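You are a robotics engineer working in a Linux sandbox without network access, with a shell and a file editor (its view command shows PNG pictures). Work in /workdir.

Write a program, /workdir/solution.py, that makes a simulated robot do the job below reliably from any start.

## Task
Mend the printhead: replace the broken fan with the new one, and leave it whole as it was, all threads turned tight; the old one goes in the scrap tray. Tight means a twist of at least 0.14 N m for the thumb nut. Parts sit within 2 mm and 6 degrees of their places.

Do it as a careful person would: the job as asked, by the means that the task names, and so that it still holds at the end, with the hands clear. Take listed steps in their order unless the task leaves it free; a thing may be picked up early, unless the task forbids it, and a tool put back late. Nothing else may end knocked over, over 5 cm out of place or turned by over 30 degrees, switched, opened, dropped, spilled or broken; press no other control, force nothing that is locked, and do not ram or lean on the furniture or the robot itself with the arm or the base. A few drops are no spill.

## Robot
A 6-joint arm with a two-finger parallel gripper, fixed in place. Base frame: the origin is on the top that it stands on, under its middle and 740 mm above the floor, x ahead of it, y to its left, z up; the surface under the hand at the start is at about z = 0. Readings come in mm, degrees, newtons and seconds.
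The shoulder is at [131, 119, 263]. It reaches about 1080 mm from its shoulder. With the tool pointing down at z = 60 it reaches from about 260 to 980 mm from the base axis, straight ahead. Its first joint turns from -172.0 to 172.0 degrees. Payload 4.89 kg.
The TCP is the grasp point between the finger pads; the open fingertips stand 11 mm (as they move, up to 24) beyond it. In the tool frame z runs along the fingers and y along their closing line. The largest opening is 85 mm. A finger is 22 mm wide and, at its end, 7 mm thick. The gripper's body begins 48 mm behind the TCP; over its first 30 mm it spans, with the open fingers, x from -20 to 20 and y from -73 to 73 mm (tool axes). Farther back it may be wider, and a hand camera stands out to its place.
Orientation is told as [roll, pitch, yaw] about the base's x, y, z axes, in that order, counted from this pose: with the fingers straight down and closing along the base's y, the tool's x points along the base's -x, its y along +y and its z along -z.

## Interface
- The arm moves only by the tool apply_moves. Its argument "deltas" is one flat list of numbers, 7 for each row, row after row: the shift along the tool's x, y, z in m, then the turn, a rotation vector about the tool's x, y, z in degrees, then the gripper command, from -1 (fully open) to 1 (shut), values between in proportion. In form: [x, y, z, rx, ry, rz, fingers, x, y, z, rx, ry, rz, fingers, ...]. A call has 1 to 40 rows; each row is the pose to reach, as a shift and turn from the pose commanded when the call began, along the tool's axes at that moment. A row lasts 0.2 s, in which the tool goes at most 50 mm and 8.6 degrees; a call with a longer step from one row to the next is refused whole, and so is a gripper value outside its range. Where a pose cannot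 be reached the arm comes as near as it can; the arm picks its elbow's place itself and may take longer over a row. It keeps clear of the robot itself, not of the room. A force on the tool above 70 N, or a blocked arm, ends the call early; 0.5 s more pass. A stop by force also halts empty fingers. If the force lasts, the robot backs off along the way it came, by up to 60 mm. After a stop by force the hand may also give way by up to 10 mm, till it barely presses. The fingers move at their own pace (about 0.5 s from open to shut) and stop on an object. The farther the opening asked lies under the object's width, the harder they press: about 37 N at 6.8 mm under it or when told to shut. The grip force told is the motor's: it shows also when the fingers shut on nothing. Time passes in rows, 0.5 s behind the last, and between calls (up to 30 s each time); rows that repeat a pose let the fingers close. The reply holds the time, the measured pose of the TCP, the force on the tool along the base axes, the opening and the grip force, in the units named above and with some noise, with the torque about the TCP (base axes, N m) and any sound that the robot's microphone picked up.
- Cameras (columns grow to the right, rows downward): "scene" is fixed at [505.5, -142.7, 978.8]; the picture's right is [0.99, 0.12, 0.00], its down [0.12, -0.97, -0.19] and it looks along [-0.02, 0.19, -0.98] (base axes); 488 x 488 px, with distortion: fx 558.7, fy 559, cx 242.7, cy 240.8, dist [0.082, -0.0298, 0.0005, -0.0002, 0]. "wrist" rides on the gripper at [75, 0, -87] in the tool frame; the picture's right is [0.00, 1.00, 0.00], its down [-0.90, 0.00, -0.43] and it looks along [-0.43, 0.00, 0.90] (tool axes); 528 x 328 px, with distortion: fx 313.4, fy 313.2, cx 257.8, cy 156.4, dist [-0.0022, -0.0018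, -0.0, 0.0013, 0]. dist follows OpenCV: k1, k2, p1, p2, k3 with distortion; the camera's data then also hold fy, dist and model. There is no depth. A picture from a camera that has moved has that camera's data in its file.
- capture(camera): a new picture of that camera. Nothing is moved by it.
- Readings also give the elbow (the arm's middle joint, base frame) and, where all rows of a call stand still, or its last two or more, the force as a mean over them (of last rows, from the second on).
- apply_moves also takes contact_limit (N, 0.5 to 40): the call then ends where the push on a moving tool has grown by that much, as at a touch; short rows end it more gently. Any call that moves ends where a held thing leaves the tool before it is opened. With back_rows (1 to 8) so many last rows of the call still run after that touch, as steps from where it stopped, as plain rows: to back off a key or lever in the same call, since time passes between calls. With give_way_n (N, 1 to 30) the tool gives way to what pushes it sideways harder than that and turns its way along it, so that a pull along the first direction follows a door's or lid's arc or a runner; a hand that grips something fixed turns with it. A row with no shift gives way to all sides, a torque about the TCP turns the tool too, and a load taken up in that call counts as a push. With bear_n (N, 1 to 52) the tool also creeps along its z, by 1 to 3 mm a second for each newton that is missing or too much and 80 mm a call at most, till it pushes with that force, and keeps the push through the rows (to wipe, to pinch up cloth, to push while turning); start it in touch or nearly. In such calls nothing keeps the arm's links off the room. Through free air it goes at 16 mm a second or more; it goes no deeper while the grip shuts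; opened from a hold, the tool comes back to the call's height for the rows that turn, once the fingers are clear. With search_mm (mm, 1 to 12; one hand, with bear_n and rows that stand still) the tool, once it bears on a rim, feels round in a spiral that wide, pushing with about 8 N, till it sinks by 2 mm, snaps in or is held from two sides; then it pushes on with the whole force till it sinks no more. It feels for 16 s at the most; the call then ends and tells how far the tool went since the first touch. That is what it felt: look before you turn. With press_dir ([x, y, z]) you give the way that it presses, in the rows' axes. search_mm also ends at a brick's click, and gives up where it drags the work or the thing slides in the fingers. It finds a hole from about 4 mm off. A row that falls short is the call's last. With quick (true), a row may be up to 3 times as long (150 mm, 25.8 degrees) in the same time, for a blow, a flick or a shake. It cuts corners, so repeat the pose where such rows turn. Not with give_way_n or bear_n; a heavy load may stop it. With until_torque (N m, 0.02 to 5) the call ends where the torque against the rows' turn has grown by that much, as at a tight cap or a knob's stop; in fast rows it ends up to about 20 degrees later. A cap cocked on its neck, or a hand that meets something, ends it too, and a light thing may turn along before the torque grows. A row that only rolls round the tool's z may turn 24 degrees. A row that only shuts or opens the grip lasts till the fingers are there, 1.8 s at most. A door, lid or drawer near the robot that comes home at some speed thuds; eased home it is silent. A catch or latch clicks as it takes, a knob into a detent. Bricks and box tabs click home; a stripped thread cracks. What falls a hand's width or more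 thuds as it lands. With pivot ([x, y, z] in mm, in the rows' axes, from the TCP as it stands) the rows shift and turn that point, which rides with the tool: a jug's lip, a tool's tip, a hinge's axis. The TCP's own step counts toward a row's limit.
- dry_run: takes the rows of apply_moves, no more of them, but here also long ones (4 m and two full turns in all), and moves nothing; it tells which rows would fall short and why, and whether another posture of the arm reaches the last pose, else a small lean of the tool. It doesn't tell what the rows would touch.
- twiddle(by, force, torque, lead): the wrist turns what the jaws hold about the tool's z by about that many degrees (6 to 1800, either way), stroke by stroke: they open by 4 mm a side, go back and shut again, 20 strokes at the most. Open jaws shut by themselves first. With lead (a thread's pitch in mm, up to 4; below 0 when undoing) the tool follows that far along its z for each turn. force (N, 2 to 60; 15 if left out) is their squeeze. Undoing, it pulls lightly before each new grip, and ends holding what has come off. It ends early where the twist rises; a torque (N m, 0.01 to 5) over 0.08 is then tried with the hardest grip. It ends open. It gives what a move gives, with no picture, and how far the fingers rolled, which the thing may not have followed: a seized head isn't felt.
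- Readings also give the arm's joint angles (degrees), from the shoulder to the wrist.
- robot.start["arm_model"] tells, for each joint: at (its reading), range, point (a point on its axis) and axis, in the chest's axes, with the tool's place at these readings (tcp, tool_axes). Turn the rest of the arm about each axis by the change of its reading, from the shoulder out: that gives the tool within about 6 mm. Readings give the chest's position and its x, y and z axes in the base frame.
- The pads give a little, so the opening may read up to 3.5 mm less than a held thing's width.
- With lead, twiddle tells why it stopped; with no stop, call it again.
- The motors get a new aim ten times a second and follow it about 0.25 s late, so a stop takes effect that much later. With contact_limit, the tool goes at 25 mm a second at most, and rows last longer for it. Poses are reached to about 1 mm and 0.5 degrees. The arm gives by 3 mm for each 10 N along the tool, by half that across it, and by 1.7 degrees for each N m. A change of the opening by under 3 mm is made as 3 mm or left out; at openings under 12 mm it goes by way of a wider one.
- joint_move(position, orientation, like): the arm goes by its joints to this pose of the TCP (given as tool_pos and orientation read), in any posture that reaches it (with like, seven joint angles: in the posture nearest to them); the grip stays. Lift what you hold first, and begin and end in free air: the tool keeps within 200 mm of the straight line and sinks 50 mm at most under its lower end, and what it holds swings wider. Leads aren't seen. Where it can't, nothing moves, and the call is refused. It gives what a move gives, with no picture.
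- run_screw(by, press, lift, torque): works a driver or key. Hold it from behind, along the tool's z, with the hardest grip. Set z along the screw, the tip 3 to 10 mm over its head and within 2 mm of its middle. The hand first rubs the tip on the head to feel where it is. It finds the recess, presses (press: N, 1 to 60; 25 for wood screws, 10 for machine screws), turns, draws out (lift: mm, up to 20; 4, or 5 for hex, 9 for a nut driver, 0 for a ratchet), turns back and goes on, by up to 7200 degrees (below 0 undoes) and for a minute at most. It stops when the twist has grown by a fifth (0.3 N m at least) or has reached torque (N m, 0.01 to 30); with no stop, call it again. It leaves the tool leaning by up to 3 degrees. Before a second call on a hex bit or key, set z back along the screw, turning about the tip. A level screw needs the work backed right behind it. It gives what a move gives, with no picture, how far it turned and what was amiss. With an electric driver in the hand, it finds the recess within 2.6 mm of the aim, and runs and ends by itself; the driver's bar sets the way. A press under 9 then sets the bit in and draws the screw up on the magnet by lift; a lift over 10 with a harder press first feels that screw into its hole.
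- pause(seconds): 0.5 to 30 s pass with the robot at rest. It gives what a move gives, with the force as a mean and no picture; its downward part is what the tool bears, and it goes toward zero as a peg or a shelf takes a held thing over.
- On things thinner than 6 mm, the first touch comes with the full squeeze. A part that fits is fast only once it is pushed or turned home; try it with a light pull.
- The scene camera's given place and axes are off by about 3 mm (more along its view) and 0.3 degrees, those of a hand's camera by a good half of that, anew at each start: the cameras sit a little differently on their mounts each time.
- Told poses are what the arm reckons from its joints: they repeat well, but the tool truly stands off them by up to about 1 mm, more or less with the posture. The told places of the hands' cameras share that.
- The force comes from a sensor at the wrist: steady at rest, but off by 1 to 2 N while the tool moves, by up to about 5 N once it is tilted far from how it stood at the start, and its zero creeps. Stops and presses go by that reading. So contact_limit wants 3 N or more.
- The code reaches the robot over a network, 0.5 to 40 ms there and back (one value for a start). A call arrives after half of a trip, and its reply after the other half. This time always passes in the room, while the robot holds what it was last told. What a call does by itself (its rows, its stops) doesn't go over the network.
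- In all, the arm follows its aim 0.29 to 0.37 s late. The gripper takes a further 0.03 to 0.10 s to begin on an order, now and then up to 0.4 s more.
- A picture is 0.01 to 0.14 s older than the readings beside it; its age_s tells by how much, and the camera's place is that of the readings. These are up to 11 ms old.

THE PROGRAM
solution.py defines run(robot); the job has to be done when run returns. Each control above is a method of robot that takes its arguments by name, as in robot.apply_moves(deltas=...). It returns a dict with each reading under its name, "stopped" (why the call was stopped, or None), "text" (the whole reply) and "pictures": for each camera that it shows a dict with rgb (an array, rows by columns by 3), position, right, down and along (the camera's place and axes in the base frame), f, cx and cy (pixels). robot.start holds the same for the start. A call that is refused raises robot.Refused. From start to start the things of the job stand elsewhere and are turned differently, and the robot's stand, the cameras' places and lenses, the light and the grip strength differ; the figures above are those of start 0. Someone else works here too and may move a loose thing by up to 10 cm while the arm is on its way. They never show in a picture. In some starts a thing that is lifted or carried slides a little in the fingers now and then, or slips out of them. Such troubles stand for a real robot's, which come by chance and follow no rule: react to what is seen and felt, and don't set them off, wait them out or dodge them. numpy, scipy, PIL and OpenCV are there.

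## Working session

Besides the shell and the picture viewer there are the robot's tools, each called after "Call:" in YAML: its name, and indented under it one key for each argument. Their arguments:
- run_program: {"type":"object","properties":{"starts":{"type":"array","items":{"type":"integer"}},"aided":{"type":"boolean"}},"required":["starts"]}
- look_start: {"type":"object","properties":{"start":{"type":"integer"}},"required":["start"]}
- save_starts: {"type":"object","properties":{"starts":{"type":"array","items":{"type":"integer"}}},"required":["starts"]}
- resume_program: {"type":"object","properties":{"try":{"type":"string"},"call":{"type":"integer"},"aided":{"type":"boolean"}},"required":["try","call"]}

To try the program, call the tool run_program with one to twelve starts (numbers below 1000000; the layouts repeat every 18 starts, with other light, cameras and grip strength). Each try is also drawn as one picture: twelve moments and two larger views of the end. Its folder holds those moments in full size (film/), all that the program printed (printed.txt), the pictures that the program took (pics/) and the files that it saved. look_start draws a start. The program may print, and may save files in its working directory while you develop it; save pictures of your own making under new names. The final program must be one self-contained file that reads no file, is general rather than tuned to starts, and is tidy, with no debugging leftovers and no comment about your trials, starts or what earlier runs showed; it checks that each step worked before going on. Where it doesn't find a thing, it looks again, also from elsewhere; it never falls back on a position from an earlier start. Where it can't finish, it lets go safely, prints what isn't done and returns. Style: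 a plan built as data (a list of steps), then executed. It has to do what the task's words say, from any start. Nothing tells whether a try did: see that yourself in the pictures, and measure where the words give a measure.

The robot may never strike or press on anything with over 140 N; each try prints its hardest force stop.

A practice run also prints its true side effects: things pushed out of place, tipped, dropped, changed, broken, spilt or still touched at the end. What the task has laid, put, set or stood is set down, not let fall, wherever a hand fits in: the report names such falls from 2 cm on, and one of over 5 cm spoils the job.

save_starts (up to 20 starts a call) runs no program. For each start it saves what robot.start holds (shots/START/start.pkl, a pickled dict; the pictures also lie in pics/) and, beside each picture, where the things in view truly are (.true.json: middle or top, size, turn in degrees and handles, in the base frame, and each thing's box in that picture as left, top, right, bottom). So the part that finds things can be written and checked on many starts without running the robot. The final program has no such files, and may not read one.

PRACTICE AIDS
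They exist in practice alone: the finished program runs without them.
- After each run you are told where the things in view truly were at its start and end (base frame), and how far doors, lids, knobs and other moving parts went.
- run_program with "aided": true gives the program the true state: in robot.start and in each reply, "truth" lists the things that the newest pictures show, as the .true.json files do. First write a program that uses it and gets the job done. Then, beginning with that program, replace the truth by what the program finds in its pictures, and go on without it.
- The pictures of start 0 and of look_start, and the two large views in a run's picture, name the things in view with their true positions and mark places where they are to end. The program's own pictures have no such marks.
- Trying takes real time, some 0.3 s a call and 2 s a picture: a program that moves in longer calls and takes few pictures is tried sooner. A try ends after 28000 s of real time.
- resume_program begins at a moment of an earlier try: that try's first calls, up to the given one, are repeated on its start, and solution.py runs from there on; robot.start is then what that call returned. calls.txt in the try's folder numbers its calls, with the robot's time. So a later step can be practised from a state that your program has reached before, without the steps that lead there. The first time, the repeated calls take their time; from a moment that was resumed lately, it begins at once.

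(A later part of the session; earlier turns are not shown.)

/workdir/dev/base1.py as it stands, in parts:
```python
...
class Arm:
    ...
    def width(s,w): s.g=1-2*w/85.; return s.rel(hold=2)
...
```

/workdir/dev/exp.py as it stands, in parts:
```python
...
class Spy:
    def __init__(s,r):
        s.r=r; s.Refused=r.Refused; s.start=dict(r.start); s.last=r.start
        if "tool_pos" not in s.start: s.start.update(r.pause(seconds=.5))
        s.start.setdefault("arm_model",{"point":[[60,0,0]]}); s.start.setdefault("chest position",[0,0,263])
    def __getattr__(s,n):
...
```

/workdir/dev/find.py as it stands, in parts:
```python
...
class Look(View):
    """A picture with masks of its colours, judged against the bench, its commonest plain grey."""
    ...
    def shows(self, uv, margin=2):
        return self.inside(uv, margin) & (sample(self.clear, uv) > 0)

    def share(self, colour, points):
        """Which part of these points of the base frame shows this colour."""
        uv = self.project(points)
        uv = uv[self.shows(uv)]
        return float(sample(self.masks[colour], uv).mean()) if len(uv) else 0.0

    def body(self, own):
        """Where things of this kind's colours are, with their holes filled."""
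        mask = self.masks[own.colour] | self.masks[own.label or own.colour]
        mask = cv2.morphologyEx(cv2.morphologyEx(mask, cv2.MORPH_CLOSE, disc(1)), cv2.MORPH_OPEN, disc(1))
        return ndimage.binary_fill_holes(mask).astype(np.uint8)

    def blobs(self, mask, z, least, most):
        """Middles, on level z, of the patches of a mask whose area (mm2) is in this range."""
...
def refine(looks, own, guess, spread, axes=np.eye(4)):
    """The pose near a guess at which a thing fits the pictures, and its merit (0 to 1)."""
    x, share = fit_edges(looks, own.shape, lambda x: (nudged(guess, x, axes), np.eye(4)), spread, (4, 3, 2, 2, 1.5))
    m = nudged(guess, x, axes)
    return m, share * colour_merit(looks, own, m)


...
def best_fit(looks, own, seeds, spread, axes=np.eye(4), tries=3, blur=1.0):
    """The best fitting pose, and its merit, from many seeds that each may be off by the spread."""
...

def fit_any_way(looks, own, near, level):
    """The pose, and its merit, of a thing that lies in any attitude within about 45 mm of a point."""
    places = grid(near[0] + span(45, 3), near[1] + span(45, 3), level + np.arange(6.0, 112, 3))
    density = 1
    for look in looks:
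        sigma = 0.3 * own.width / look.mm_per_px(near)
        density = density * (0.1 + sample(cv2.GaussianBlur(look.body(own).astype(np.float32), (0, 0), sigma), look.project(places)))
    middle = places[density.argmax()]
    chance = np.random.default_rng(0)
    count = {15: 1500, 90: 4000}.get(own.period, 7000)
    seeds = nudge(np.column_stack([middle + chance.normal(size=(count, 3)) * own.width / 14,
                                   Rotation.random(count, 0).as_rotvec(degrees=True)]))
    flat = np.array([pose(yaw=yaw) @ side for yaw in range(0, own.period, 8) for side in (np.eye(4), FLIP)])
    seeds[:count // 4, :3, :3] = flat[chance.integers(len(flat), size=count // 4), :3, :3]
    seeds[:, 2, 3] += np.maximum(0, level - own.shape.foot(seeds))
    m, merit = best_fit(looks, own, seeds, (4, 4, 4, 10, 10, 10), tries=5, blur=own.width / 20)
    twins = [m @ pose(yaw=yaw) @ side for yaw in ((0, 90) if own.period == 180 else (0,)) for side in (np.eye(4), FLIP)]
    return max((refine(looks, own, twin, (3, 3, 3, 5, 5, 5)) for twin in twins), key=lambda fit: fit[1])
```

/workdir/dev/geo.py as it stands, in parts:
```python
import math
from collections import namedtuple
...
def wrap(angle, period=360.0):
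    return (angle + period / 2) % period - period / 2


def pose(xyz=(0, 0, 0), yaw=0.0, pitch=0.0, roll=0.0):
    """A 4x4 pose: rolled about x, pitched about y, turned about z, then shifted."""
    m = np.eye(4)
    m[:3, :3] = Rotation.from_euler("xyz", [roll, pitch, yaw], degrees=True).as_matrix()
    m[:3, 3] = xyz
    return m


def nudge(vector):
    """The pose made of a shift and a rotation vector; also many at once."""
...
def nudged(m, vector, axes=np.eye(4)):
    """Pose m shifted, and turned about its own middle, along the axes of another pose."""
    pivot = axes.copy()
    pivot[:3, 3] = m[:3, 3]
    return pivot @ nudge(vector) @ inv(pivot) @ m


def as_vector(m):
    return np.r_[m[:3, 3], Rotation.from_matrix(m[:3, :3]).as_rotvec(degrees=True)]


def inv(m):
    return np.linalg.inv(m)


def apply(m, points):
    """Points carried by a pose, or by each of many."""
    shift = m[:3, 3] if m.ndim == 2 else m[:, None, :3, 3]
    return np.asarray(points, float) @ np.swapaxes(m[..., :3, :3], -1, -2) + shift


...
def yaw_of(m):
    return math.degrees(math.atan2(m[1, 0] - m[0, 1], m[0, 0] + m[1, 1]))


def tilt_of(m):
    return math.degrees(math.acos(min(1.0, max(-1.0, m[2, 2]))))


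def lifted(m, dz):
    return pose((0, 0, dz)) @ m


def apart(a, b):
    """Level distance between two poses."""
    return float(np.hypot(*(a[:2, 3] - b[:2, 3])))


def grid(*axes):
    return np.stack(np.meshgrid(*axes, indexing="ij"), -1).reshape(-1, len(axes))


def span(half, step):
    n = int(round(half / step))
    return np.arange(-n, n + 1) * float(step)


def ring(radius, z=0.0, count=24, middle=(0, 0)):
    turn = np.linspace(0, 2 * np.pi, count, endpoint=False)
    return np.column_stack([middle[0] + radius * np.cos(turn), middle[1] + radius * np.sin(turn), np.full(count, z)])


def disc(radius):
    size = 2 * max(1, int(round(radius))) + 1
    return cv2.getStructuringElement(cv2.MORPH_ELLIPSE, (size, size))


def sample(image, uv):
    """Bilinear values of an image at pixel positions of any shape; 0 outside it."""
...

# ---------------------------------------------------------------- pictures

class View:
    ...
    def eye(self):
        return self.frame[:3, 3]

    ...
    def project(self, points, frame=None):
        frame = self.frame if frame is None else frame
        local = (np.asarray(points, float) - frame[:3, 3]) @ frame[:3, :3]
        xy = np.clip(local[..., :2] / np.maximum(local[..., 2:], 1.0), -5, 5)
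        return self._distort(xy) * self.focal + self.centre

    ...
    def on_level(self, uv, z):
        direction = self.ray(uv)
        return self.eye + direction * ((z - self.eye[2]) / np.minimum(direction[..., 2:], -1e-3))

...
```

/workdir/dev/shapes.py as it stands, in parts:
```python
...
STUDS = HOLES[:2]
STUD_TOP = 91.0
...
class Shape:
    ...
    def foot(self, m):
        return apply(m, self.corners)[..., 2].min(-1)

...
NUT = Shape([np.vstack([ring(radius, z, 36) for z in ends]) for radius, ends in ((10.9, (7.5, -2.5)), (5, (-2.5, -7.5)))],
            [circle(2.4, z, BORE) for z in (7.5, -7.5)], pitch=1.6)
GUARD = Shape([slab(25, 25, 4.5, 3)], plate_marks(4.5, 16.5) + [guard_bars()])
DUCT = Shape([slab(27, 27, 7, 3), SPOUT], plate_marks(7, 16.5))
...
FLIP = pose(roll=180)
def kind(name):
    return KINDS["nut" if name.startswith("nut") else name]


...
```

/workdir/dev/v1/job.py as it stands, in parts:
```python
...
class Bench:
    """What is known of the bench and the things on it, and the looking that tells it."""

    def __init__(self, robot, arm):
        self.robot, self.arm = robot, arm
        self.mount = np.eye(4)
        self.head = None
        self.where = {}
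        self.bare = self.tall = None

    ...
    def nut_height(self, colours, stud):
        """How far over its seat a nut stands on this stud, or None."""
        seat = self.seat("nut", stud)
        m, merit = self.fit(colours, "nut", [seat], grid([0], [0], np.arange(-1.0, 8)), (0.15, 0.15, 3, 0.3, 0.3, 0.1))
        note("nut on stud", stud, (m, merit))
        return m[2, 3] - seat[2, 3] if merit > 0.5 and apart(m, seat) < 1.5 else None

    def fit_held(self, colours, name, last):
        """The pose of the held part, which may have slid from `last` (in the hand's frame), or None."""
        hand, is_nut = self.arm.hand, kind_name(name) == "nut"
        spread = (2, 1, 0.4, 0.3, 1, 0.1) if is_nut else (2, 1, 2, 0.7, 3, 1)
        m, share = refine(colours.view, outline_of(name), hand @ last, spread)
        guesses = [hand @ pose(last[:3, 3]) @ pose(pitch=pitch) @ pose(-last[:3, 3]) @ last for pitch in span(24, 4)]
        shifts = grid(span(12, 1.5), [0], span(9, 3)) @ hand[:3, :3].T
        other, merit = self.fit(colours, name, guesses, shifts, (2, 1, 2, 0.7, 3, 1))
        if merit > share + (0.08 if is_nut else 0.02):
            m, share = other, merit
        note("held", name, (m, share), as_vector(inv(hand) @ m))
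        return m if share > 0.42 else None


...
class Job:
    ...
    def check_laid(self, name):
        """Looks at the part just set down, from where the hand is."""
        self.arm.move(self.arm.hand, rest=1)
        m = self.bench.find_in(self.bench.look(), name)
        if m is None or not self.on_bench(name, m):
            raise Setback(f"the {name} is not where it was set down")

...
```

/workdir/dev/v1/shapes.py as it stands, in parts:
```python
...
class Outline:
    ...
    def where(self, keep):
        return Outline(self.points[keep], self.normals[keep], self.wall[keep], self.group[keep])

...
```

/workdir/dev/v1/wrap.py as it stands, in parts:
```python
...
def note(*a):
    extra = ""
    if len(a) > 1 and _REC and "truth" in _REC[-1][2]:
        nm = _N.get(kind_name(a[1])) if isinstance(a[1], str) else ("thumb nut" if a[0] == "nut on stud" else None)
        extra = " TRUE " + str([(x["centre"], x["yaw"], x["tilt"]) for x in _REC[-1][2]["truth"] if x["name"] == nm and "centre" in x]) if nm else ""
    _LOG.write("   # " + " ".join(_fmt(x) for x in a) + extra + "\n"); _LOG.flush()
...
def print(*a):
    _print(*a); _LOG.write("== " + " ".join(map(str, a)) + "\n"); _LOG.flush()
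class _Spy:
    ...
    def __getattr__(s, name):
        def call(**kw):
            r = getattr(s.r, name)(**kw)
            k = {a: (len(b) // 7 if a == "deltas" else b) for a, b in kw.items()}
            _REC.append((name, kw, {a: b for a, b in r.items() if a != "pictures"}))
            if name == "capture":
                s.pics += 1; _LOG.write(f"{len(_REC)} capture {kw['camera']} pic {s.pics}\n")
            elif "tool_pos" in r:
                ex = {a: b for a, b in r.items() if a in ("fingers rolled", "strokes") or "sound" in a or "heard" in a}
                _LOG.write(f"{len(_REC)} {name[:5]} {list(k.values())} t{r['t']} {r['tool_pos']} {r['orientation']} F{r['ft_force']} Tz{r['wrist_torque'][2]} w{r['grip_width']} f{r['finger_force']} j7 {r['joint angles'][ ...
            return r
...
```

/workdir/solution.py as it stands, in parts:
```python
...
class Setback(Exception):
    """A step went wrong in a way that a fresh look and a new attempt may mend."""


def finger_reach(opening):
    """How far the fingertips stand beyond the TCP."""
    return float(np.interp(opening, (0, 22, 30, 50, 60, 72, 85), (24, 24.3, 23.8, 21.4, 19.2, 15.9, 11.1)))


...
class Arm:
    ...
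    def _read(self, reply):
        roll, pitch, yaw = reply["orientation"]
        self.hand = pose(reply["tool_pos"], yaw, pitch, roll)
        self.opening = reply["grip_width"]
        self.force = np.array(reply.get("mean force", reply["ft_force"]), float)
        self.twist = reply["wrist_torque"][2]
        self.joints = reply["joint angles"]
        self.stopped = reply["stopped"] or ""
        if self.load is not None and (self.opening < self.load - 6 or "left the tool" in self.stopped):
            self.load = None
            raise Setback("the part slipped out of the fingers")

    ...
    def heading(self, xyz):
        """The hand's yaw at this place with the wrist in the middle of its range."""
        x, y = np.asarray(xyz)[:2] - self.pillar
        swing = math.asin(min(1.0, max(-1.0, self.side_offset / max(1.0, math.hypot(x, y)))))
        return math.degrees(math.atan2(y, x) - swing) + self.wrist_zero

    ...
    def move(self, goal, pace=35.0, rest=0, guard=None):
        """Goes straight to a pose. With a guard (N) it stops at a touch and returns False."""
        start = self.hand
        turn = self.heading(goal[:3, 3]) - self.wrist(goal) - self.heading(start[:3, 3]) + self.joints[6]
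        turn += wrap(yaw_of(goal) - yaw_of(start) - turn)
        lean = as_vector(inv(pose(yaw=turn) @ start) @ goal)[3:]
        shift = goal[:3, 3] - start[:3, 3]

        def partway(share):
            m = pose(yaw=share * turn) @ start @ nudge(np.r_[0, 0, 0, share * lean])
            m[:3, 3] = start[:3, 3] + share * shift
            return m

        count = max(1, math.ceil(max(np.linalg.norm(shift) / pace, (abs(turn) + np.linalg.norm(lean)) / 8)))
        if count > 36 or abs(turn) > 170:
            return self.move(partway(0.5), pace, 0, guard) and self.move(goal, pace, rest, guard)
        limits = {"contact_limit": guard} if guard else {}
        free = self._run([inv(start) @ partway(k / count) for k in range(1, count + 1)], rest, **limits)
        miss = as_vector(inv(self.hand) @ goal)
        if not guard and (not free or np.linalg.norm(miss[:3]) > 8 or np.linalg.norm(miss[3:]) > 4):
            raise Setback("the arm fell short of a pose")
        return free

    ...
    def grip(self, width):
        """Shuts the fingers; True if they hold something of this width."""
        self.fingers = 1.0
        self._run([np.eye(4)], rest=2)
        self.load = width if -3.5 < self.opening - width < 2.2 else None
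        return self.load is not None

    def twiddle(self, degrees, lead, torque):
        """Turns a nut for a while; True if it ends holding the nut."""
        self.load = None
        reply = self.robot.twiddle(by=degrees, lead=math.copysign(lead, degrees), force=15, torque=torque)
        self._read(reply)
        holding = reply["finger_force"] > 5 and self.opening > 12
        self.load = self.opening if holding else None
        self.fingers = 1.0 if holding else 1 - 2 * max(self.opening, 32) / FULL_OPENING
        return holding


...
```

```bash
cd /workdir; cat > dev/arm.py <<'E'
from find import *
#--
# ---------------------------------------------------------------- the arm
# The hand's frame sits at the TCP with z up the fingers and y along their closing line;
# the wrist camera is on its -x side.

TO_TOOL = np.array([-1.0, 1.0, -1.0])
FULL_OPENING = 85.0
WRIST_RANGE = 155.0


class Setback(Exception):
    """A step went wrong in a way that a fresh look and a new attempt may mend."""


def finger_reach(opening):
    """How far the fingertips stand beyond the TCP."""
    return float(np.interp(opening, (0, 22, 30, 50, 60, 72, 85), (24, 24.3, 23.8, 21.4, 19.2, 15.9, 11.1)))


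def finger_lumps(opening):
    """The corners of both fingers with their links."""
    tip, half = -finger_reach(opening), opening / 2
    slices = ((12, (0, 9), tip - 1), (12, (0, 17), tip + 12), (14, (0, 24), tip + 30), (20, (0, 36), 48))
    return [np.array([(sx * x, side * (half + y), z) for x, ys, z in slices for y in ys for sx in (1, -1)])
            for side in (1, -1)]


def hand_points(opening):
    """Points all over the fingers, the gripper's body, the camera and the wrist."""
    tip, half = -finger_reach(opening), opening / 2
    slices = [(span(11, 5.5), half + np.array(ys), [tip + z]) for ys, z in
              (((0, 7.5), 0), ((0, 10), 7), ((0, 14), 14), ((0, 9, 18), 22), ((0, 10, 21), 30), ((0, 12, 26), 39))]
    slices += [(span(18, 12), half + np.array((0, 11, 22, 32)), [tip + 48]), (span(20, 10), np.linspace(0, 73, 7), (50, 70)),
               (span(42, 14), (0, 20, 42), (82, 120, 170)), (np.linspace(-100, -55, 4), (0, 12, 24), (68, 105))]
    points = np.vstack([grid(*axes) for axes in slices])
    return np.vstack([points, points * (1, -1, 1), ring(60, 215), ring(140, 235)])


def lean(hands):
    """Degrees by which hands lean away from the camera's side, and along their closing line."""
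    up = hands[..., 2, :3]
    return np.degrees(np.arctan2(-up[..., 0], up[..., 2])), np.degrees(np.arcsin(np.clip(up[..., 1], -1, 1)))


def upright_enough(hands):
    pitch, roll = lean(hands)
    return (pitch > -43) & (pitch < 56) & (np.abs(roll) < 30)


class Arm:
    """Moves, always reckoned from the measured pose."""

    def __init__(self, robot):
        self.robot = robot
        self.fingers = -1.0
        self.load = None
        self._read(robot.start)
        self.pillar = np.add(robot.start["arm_model"]["point"][0], robot.start["chest position"])[:2]
        x, y = self.hand[:2, 3] - self.pillar
        self.side_offset = math.hypot(x, y) * math.sin(math.atan2(y, x) - math.radians(self.joints[0]))
        self.wrist_zero = wrap(self.joints[6] - self.joints[0] + yaw_of(self.hand))

    def _read(self, reply):
        roll, pitch, yaw = reply["orientation"]
        self.hand = pose(reply["tool_pos"], yaw, pitch, roll)
        self.opening = reply["grip_width"]
        self.force = np.array(reply["ft_force"], float)
        self.joints = reply["joint angles"]
        self.stopped = reply["stopped"] or ""
        if self.load is not None and (self.opening < self.load - 6 or "left the tool" in self.stopped):
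            self.load = None
            raise Setback("the part slipped out of the fingers")

    @property
    def at(self):
        return self.hand[:3, 3].copy()

    def heading(self, xyz):
        """The hand's yaw at this place with the wrist in the middle of its range."""
        x, y = np.asarray(xyz)[:2] - self.pillar
        swing = math.asin(min(1.0, max(-1.0, self.side_offset / max(1.0, math.hypot(x, y)))))
        return math.degrees(math.atan2(y, x) - swing) + self.wrist_zero

    def wrist(self, goal):
        return wrap(self.heading(goal[:3, 3]) - yaw_of(goal))

    def way(self, goal, pace, start=None):
        """Poses on the straight way to a goal, one for each row; the wrist turns within its range."""
        start = self.hand if start is None else start
        wrist = self.joints[6] + wrap(self.wrist(start) - self.joints[6]) if start is self.hand else self.wrist(start)
        turn = self.heading(goal[:3, 3]) - self.wrist(goal) - self.heading(start[:3, 3]) + wrist
        turn += wrap(yaw_of(goal) - yaw_of(start) - turn)
        tip = as_vector(inv(pose(yaw=turn) @ start) @ goal)[3:]
        shift = goal[:3, 3] - start[:3, 3]
        count = max(1, math.ceil(max(np.linalg.norm(shift) / pace, (abs(turn) + np.linalg.norm(tip)) / 8)))
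        shares = np.arange(1, count + 1) / count
        poses = np.array([pose(yaw=share * turn) @ start @ nudge(np.r_[0, 0, 0, share * tip]) for share in shares])
        poses[:, :3, 3] = start[:3, 3] + np.outer(shares, shift)
        return poses

    def _rows(self, poses):
        steps = [as_vector(inv(self.hand) @ m) for m in poses]
        return [float(n) for v in steps for n in np.r_[v[:3] * TO_TOOL / 1000, v[3:] * TO_TOOL, self.fingers]]

    def reaches(self, goal):
        """Whether the arm can go up, across and down to this pose."""
        across = self.way(lifted(goal, 100), 400)
        stages = [*across[::max(4, len(across) // 12)], across[-1], goal]
        return "would fall short" not in self.robot.dry_run(deltas=self._rows(stages))

    def follow(self, poses, rest=0, guard=None):
        """Runs through poses. With a guard (N) it stops at a touch and returns False."""
        poses = list(poses) + [poses[-1]] * rest
        limits = {"contact_limit": guard} if guard else {}
        while poses:
            turned = np.cumsum([np.linalg.norm(as_vector(inv(a) @ b)[3:]) for a, b in zip([self.hand] + poses, poses[:40])])
            batch, poses = poses[:int((turned < 170).sum())], poses[int((turned < 170).sum()):]
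            self._read(self.robot.apply_moves(deltas=self._rows(batch), **limits))
            if self.stopped and guard:
                return False
            miss = as_vector(inv(self.hand) @ batch[-1])
            if self.stopped or np.linalg.norm(miss[:3]) > 6 or np.linalg.norm(miss[3:]) > 4:
                raise Setback("the arm fell short of a pose")
        return True

    def move(self, goal, pace=35.0, rest=0, guard=None):
        return self.follow(self.way(goal, pace), rest, guard)

    def settle(self, goal, within=0.45):
        """Takes out what is left of the error at a pose nearby."""
        for _ in range(4):
            miss = as_vector(inv(self.hand) @ goal)
            if np.linalg.norm(miss[:2]) < within and abs(miss[2]) < 2 * within and np.linalg.norm(miss[3:]) < 1.5 * within:
                break
            self.move(goal, pace=10, rest=1)

    def rise(self, dz, pace=35.0, rest=0, guard=None):
        return self.move(lifted(self.hand, dz), pace, rest, guard)

    def open_to(self, opening):
        self.load = None
        self.fingers = 1 - 2 * opening / FULL_OPENING
        if abs(self.opening - opening) > 1.5:
            self.follow([self.hand], rest=1)

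    def grip(self, width):
        """Shuts the fingers; True if they hold something of this width."""
        self.fingers = 1.0
        self.follow([self.hand], rest=2)
        self.load = width if -3.5 < self.opening - width < 2.2 else None
        return self.load is not None

    def twiddle(self, degrees, lead, torque):
        """Turns a nut for a while; True if it ends holding the nut."""
        self.load = None
        reply = self.robot.twiddle(by=degrees, lead=math.copysign(lead, degrees), force=15, torque=torque)
        self._read(reply)
        holding = reply["finger_force"] > 5 and self.opening > 12
        self.load = self.opening if holding else None
        self.fingers = 1.0 if holding else 1 - 2 * max(self.opening, 32) / FULL_OPENING
        return holding
E
cat > dev/bench.py <<'E'
from arm import *
#--
# ---------------------------------------------------------------- the bench

# Boxes (x from, x to, y from, y to, top) that hold the head without its loose parts, and the tray.
HEAD_BOXES = [(-60, 60, -48, 48, 8), (-35, 35, -32, 32, 16), (-64, 0, -6, 6, 37), (0, 48, -11, 11, 42),
              (-26, 26, -26, 26, 46)] + [(x - 3, x + 3, y - 3, y + 3, STUD_TOP) for x, y in STUDS]
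TRAY_BOXES = [(-55, -49, -60, 60, 15), (49, 55, -60, 60, 15), (-55, 55, -60, -54, 15), (-55, 55, 54, 60, 15),
              (-55, 55, -60, 60, -11)]
TRAY_FLOOR = 4.0
MAP_CELL, MAP_HALF = 2.0, 520.0
NOTHING = -99.0


def box_corners(box):
    return grid(box[:2], box[2:4], [box[4]])


class Chart:
    """Values on a grid over the bench round the head."""

    def __init__(self, middle, values):
        self.middle, self.values, self.grown = middle, values, {0: values}

    def index(self, points):
        return np.round((np.asarray(points)[..., :2] - self.middle + MAP_HALF) / MAP_CELL).astype(np.int32)

    def at(self, points, margin=0):
        """The greatest value within the margin of each place."""
        if margin not in self.grown:
            self.grown[margin] = cv2.dilate(self.values, disc(margin / MAP_CELL))
        index = np.clip(self.index(points), 0, len(self.values) - 1)
        return self.grown[margin][index[..., 0], index[..., 1]]

    def paint(self, points, value):
        cv2.fillConvexPoly(self.values, cv2.convexHull(self.index(points)[:, ::-1].copy()), float(value))

    def distances(self, free):
        """A chart of how far each place is from one that is not free."""
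        return Chart(self.middle, MAP_CELL * cv2.distanceTransform(free.astype(np.uint8), cv2.DIST_L2, 5))


def crowding(terrain, hands, opening):
    """How much the hand at each of these poses would be in the way of things; 0 if well clear."""
    points = apply(hands, hand_points(opening))
    return sum(weight * np.clip((terrain.at(points, margin) + over - points[..., 2]).max(-1), 0, 6)
               for margin, over, weight in ((0, 0, 4.0), (4, 2, 0.5), (12, 8, 0.12)))


class Bench:
    """What is known of the bench and the things on it, and the looking that tells it."""

    def __init__(self, robot, arm):
        self.robot, self.arm = robot, arm
        self.mount = np.eye(4)
        self.head = self.bare = self.tall = None
        self.where, self.clearness, self.lost = {}, {}, set()

    @property
    def level(self):
        return self.head[2, 3] if self.head is not None else 0.0

    def look(self, camera="wrist"):
        picture = self.robot.capture(camera=camera)["pictures"][camera]
        if camera != "wrist":
            return Look(picture)
        return Look(picture, self.mount, [apply(self.arm.hand, lump) for lump in finger_lumps(self.arm.opening)])

    def seat(self, name, stud=(0, 0)):
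        return self.head @ pose((*stud, kind(name).seat))

    def remember(self, name, m):
        self.where[name] = m @ FLIP if name == "guard" and tilt_of(m) > 90 else m
        self.lost.discard(name)
        return self.where[name]

    def lose(self, name, m=None):
        self.where[name] = self.where.get(name, self.head) if m is None else m
        self.lost.add(name)

    def known(self, without=None):
        return {name: m for name, m in self.where.items() if name != without and name not in self.lost}

    # -- charts

    def draw_map(self, looks):
        """From looks all round the head: where the bench is bare, and how tall other things may be."""
        middle, steps = self.head[:2, 3].copy(), span(MAP_HALF, MAP_CELL)
        places = grid(middle[0] + steps, middle[1] + steps, [self.level]).reshape(len(steps), len(steps), 3)
        seen, bare = np.zeros((2, len(steps), len(steps)), bool)
        for look in looks:
            uv = look.project(places)
            seen |= look.shows(uv)
            plain = cv2.morphologyEx(look.masks["bench"] & ~look.masks["paper"], cv2.MORPH_OPEN, disc(3))
            bare |= look.shows(uv) & (sample(plain, uv) > 0)
        other = Chart(middle, (seen & ~bare).astype(np.uint8))
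        other.paint(ring(100, middle=middle), 0)
        for name in ("tray", "new fan"):
            if name in self.known():
                other.paint(np.vstack([ring(26) + corner for corner in apply(self.where[name], kind(name).shape.corners)]), 0)
        depth = other.distances(cv2.morphologyEx(other.values, cv2.MORPH_OPEN, disc(6))).values
        self.tall = Chart(middle, np.where(depth > 0, self.level + np.minimum(3 * depth, 280), NOTHING).astype(np.float32))
        self.bare = other.distances(cv2.morphologyEx(bare.astype(np.uint8), cv2.MORPH_CLOSE, disc(2)))

    def terrain(self, without=None):
        """A chart of the heights of all that stands on the bench."""
        lumps = [apply(self.head, box_corners(box)) for box in HEAD_BOXES]
        for name, m in self.known(without).items():
            lumps += [apply(m, lump) for lump in (map(box_corners, TRAY_BOXES) if name == "tray" else kind(name).shape.lumps)]
        chart = Chart(self.tall.middle, np.full_like(self.tall.values, NOTHING))
        for lump in sorted(lumps, key=lambda lump: lump[:, 2].max()):
            chart.paint(lump, lump[:, 2].max())
        return Chart(chart.middle, np.maximum(chart.values, self.tall.values))

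    # -- finding things

    def twins(self, name):
        return [m for other, m in self.known(name).items() if kind(other) is kind(name)]

    def sightings(self, look, name):
        """Rough places of a thing in a picture, the likeliest first."""
        own, last = kind(name), self.where[name][:2, 3]
        z = self.level + own.height / 2
        found = [(0, point) for point in look.blobs(look.masks[own.label], z + 7, 60, 700)] if own.label else []
        found += [(60 * bool(own.label), point) for point in look.blobs(look.body(own), z, *own.area)]
        twins = [look.on_level(look.project(m[:3, 3]), z) for m in self.twins(name)]
        ranked = [(doubt + np.linalg.norm(point[:2] - last) + 2 * max(0, self.tall.at(point)), point) for doubt, point in found
                  if look.share("paper", point[None]) < 0.5 and self.tall.at(point) < 200
                  and np.linalg.norm(point[:2] - self.head[:2, 3]) < MAP_HALF
                  and all(np.linalg.norm(point - twin) > 12 for twin in twins)]
        return [point for _, point in sorted(ranked, key=lambda entry: entry[0])]

    def levelled(self, looks, name, m, merit):
        """A fit made exact by the knowledge that the thing lies flat on the bench, if it does."""
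        own = kind(name)
        if tilt_of(m) < (12 if own.shape is NUT else 3) and abs(m[2, 3] - self.level - own.height / 2) < 3:
            flat = pose((*m[:2, 3], self.level + own.height / 2), yaw_of(m))
            flat, flat_merit = refine(looks, own, flat, (2, 2, 0.2, 0.1, 0.1, 2))
            if flat_merit > merit - 0.06:
                return flat, flat_merit
        return m, merit

    def identify(self, looks, name, near):
        """Fits a thing, however it lies, to looks from several sides; True if it is there."""
        if name == "tray":
            seeds = [pose((near[0] + x, near[1] + y, self.level + 15), yaw) for x, y, yaw in grid(span(24, 4), span(24, 4), span(90, 6))]
            m, merit = best_fit(looks, kind(name), np.array(seeds), (4, 4, 0.2, 0.1, 0.1, 5), blur=3)
        else:
            m, merit = self.levelled(looks, name, *fit_any_way(looks, kind(name), near, self.level, self.terrain(name).at))
        note("identify", name, (m, merit))
        if merit < 0.42 or any(np.linalg.norm(m[:3, 3] - twin[:3, 3]) < 12 for twin in self.twins(name)):
            return False
        self.remember(name, m)
        self.clearness[name] = merit
        return True

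    def confirm(self, name):
        """The pose of a thing by a new picture; a setback unless it is close to where it was."""
        own, last, looks = kind(name), self.where[name], [self.look()]
        seeds = nudged(last, grid(span(6, 2), span(6, 2), span(2, 2), [0], [0], span(6, 3)))
        flat = name == "tray" or (own.shape is NUT and tilt_of(last) < 2)
        spread = (2, 2, 0.3, 0.2, 0.2, 2) if flat else (2, 2, 2, 2.5, 2.5, 2.5)
        m, merit = best_fit(looks, own, seeds[seeds[:, 2, 3] == last[2, 3]] if flat else seeds, spread, tries=2)
        m, merit = self.levelled(looks, name, m, merit)
        note("confirm", name, (m, merit))
        if merit < 0.68 * self.clearness.get(name, 0.9):
            self.lose(name)
            raise Setback(f"the {name} is not where it was")
        return self.remember(name, m)

    def nut_height(self, look, stud):
        """How far over its seat a nut stands on this stud, or None."""
        seat = self.seat("nut", stud)
        seeds = np.array([lifted(seat, dz) for dz in np.arange(-1.0, 8)])
        m, merit = best_fit([look], kind("nut"), seeds, (0.15, 0.15, 2, 0.3, 0.3, 0.1), tries=1)
        note("nut on stud", stud, (m, merit))
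        return m[2, 3] - seat[2, 3] if merit > 0.5 and apart(m, seat) < 1.5 else None

    def fit_held(self, name, last):
        """The pose of the held part, which may have slid from `last` (in the hand's frame), or None."""
        hand, own, looks = self.arm.hand, kind(name), [self.look()]
        spread = (2, 1, 0.4, 0.3, 1, 0.1) if own.shape is NUT else (2, 1, 2, 0.7, 3, 1)
        m, merit = refine(looks, own, hand @ last, spread, hand)
        seeds = nudged(hand @ last, grid(span(12, 1.5), [0], span(9, 3), [0], span(24, 4), [0]), hand)
        other, other_merit = best_fit(looks, own, seeds, (2, 1, 2, 0.7, 3, 1), hand, tries=2)
        if other_merit > merit + (0.08 if own.shape is NUT else 0.02):
            m, merit = other, other_merit
        note("held", name, (m, merit), as_vector(inv(hand) @ m))
        return m if merit > 0.4 else None
E
cat > dev/grasp.py <<'E'
from bench import *
#--
# ---------------------------------------------------------------- grasps

# hand: its pose in the part's frame; square: whether it comes straight down on the part's top;
# cost: for a small patch under the pads and for the regrasps that are needed after it.
Grasp = namedtuple("Grasp", "hand width square cost")
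REGRASP_COST = 3.0
PLAY = 14.0


def rests(name):
    """The directions of a part's frame that may point down as it is laid, with the regrasps then left."""
    shape = kind(name).shape
    sides = [(-1, 0, 0)] if shape is DUCT else ring(1, count=72 if shape is NUT else 4)
    return [(np.array(down, float), left) for down, left in
            [((0, 0, -1), 0), ((0, 0, 1), 0 if shape is GUARD else 2)] + [(side, 1) for side in sides]]


def ways_to_lay(name, in_hand, width):
    """Hand poses over the origin that stand the held part on the level, each with its cost, the best first."""
    points, ways = hand_points(width), []
    for down, left in rests(name):
        x, y, z = -in_hand[:3, :3] @ down
        if abs(y) < 0.1 and z > 0.5:
            hand = pose(roll=math.degrees(math.asin(y))) @ pose(pitch=-math.degrees(math.atan2(x, z)))
            part = hand @ in_hand
            hand = pose((-part[0, 3], -part[1, 3], -kind(name).shape.foot(part))) @ hand
            poke = max(0.0, 0.3 - apply(hand, points)[:, 2].min())
            if upright_enough(hand) and poke < 6:
                ways.append((REGRASP_COST * left + 0.8 * poke + tilt_of(hand) / 60 + 20 * abs(y), hand))
    return sorted(ways, key=lambda way: way[0])


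@functools.cache
def grasps(name):
    own, found = kind(name), []
    is_nut = own.shape is NUT
    middle = pose((0, 0, 2.5 if is_nut else 0))
    side = grid([0], [0], span(5, 0.5)) if is_nut else grid(span(25, 1), [0], span(own.height / 2, 0.5))
    deepest = 5.5 if is_nut else own.height / 2 - 2.4
    turns = range(0, 360, 15) if is_nut else (0, 180) if own.shape is DUCT else (0, 90, 180, 270)
    for pitch in range(-180, 180, 10):
        for bite in deepest - np.arange(0, 12, 2):
            hand = pose(pitch=pitch) @ pose((0, 0, finger_reach(own.width) - bite))
            x, _, z = apply(inv(hand), side).T
            bearing = ((np.abs(x) <= 11) & (z >= -finger_reach(own.width))).mean() / (1 if is_nut else 0.44)
            ways = ways_to_lay(name, inv(middle @ hand), own.width)
            square = pitch == 0 and bite > deepest - 3
            if bearing > 0.3 and ways:
                cost = 3 * max(0, 1 - bearing) + (0 if square else REGRASP_COST + ways[0][0])
                found += [Grasp(middle @ pose(yaw=turn) @ hand, own.width, square, cost) for turn in turns]
    for spin in () if is_nut else range(0, 360, 15):
        hand = pose(yaw=spin, pitch=90) @ pose((0, 0, finger_reach(own.height) + 10), 90)
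        ways = ways_to_lay(name, inv(hand), own.height)
        if ways:
            found += [Grasp(hand @ pose(yaw=turn), own.height, False, 2 * REGRASP_COST + ways[0][0]) for turn in (0, 180)]
    return found
E
sed -i 's/^import math$/import functools\nimport math/' dev/geo.py
python3 - <<'E'
s=open('/workdir/dev/find.py').read()
s=s.replace("def fit_any_way(looks, own, near, level):","def fit_any_way(looks, own, near, level, ground):")
s=s.replace("    density = 1\n","    density = np.where(places[:, 2] > ground(places), 1.0, 0.3)\n")
open('/workdir/dev/find.py','w').write(s)
E
cd dev && python3 -c "
from grasp import *
import time
for n in ('nut 1','guard','duct','new fan'):
    t=time.time(); G=grasps(n); print(n,len(G),time.time()-t)
    best={}
    for g in G:
        if g.width==kind(n).width and abs(g.hand[1,1]-1)<1e-6:
            p=round(math.degrees(math.atan2(g.hand[0,2],g.hand[2,2]))); best.setdefault(p,[]).append(round(g.cost,1))
    print({p:best[p] for p in (0,-30,-40,-50,40,50,90,130,140,-130,-140,180,-180) if p in best})
"
```

```text
nut 1 3288 0.2469158172607422
{0: [0, np.float64(0.4), np.float64(4.0), np.float64(4.6)], -30: [np.float64(4.0), np.float64(3.8), np.float64(4.5), np.float64(5.2)], -40: [np.float64(4.9), np.float64(3.9), np.float64(4.7), np.float64(5.4)], -50: [np.float64(7.2), np.float64(6.7), np.float64(7.5), np.float64(8.4)], 40: [np.float64(4.9), np.float64(3.9), np.float64(4.7), np.float64(5.4)], 50: [np.float64(5.6), np.float64(4.6), np.float64(4.7), np.float64(5.5)], 90: [np.float64(6.0), np.float64(6.0), np.float64(6.0)], 130: [np.float64(7.2), np.float64(6.7), np.float64(7.5), np.float64(8.4)], 140: [np.float64(7.9), np.float64(7.0), np.float64(7.8), np.float64(8.5)], -130: [np.float64(7.2), np.float64(6.7), np.float64(7.5),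 np.float64(8.4)], -140: [np.float64(13.9), np.float64(13.5), np.float64(13.0)], -180: [np.float64(9.6), np.float64(9.4), np.float64(10.0), np.float64(10.6)]}
guard 712 0.13424372673034668
{0: [np.float64(0.7), np.float64(1.4), np.float64(5.0)], -30: [np.float64(6.7), np.float64(5.9), np.float64(5.3)], -40: [np.float64(7.5), np.float64(7.1), np.float64(6.3), np.float64(5.5)], -50: [np.float64(7.0), np.float64(7.4), np.float64(7.7), np.float64(8.1), np.float64(8.4), np.float64(8.7)], 40: [np.float64(7.9), np.float64(7.1), np.float64(6.3), np.float64(5.5)], 50: [np.float64(7.0), np.float64(7.4), np.float64(7.3), np.float64(6.6), np.float64(5.9), np.float64(5.9)], 90: [np.float64(6.0), np.float64(6.0), np.float64(6.0), np.float64(6.1), np.float64(6.3), np.float64(6.6)], 130: [np.float64(7.0), np.float64(7.4), np.float64(7.7), np.float64(8.1), np.float64(8.4), np.float64(8.7)], 140: [np.float64(7.5), np.float64(7.1), np.float64(6.3), np.float64(5.5)], -130: [np.float64(7.0), np.float64(7.4), np.float64(7.3), np.float64(6.6), np.float64(5.9), np.float64(5.9)], -140: [np.float64(7.9), np.float64(7.1), np.float64(6.3), np.float64(5.5)], -180: [np.float64(3.7), np.float64(4.4), np.float64(5.0)]}
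duct 300 0.11617398262023926
{0: [np.float64(0.5), np.float64(0.9), np.float64(4.3), np.float64(4.7)], -30: [np.float64(6.2), np.float64(5.1), np.float64(4.7), np.float64(5.1), np.float64(5.5)], -40: [np.float64(7.0), np.float64(6.1), np.float64(5.3), np.float64(5.0), np.float64(5.4), np.float64(5.7)], 40: [np.float64(7.0), np.float64(6.1), np.float64(5.3), np.float64(5.0), np.float64(5.4), np.float64(5.7)], 50: [np.float64(6.7), np.float64(6.8), np.float64(6.1), np.float64(5.5), np.float64(5.1), np.float64(5.4)], 90: [np.float64(6.0), np.float64(6.0), np.float64(6.0), np.float64(6.0), np.float64(6.1), np.float64(6.3)], 130: [np.float64(6.7), np.float64(6.9), np.float64(7.3), np.float64(7.6), np.float64(8.0), np.float64(8.3)], 140: [np.float64(7.1), np.float64(7.4), np.float64(7.8), np.float64(8.2), np.float64(8.5), np.float64(8.9)], -130: [np.float64(13.6), np.float64(12.8), np.float64(12.1), np.float64(11.5), np.float64(11.1), np.float64(11.4)], -140: [np.float64(13.0), np.float64(12.1), np.float64(11.3), np.float64(11.0), np.float64(11.4), np.float64(11.7)], -180: [np.float64(9.5), np.float64(9.9), np.float64(10.3), np.float64(10.7)]}
new fan 856 0.13920998573303223
{0: [np.float64(0.4), np.float64(0.8), np.float64(4.2), np.float64(4.6), np.float64(5.0)], -30: [np.float64(6.1), np.float64(5.0), np.float64(4.6), np.float64(5.0), np.float64(5.4)], -40: [np.float64(6.9), np.float64(6.0), np.float64(5.1), np.float64(4.9), np.float64(5.3), np.float64(5.6)], -50: [np.float64(6.7), np.float64(6.9), np.float64(7.2), np.float64(7.5), np.float64(7.9), np.float64(8.2)], 40: [np.float64(6.9), np.float64(6.0), np.float64(5.1), np.float64(4.9), np.float64(5.3), np.float64(5.6)], 50: [np.float64(6.7), np.float64(6.6), np.float64(5.9), np.float64(5.2), np.float64(5.0), np.float64(5.3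)], 90: [np.float64(6.0), np.float64(6.0), np.float64(6.0), np.float64(6.0), np.float64(6.0), np.float64(6.2)], 130: [np.float64(6.7), np.float64(6.9), np.float64(7.2), np.float64(7.5), np.float64(7.9), np.float64(8.2)], 140: [np.float64(7.0), np.float64(7.3), np.float64(7.7), np.float64(8.1), np.float64(8.4), np.float64(8.8)], -130: [np.float64(6.7), np.float64(6.9), np.float64(7.2), np.float64(7.5), np.float64(7.9), np.float64(8.2)], -140: [np.float64(12.9), np.float64(12.0), np.float64(11.1), np.float64(10.9), np.float64(11.3), np.float64(11.6)], -180: [np.float64(9.4), np.float64(9.8), np.float64(10.2), np.float64(10.6), np.float64(11.0)]}
```

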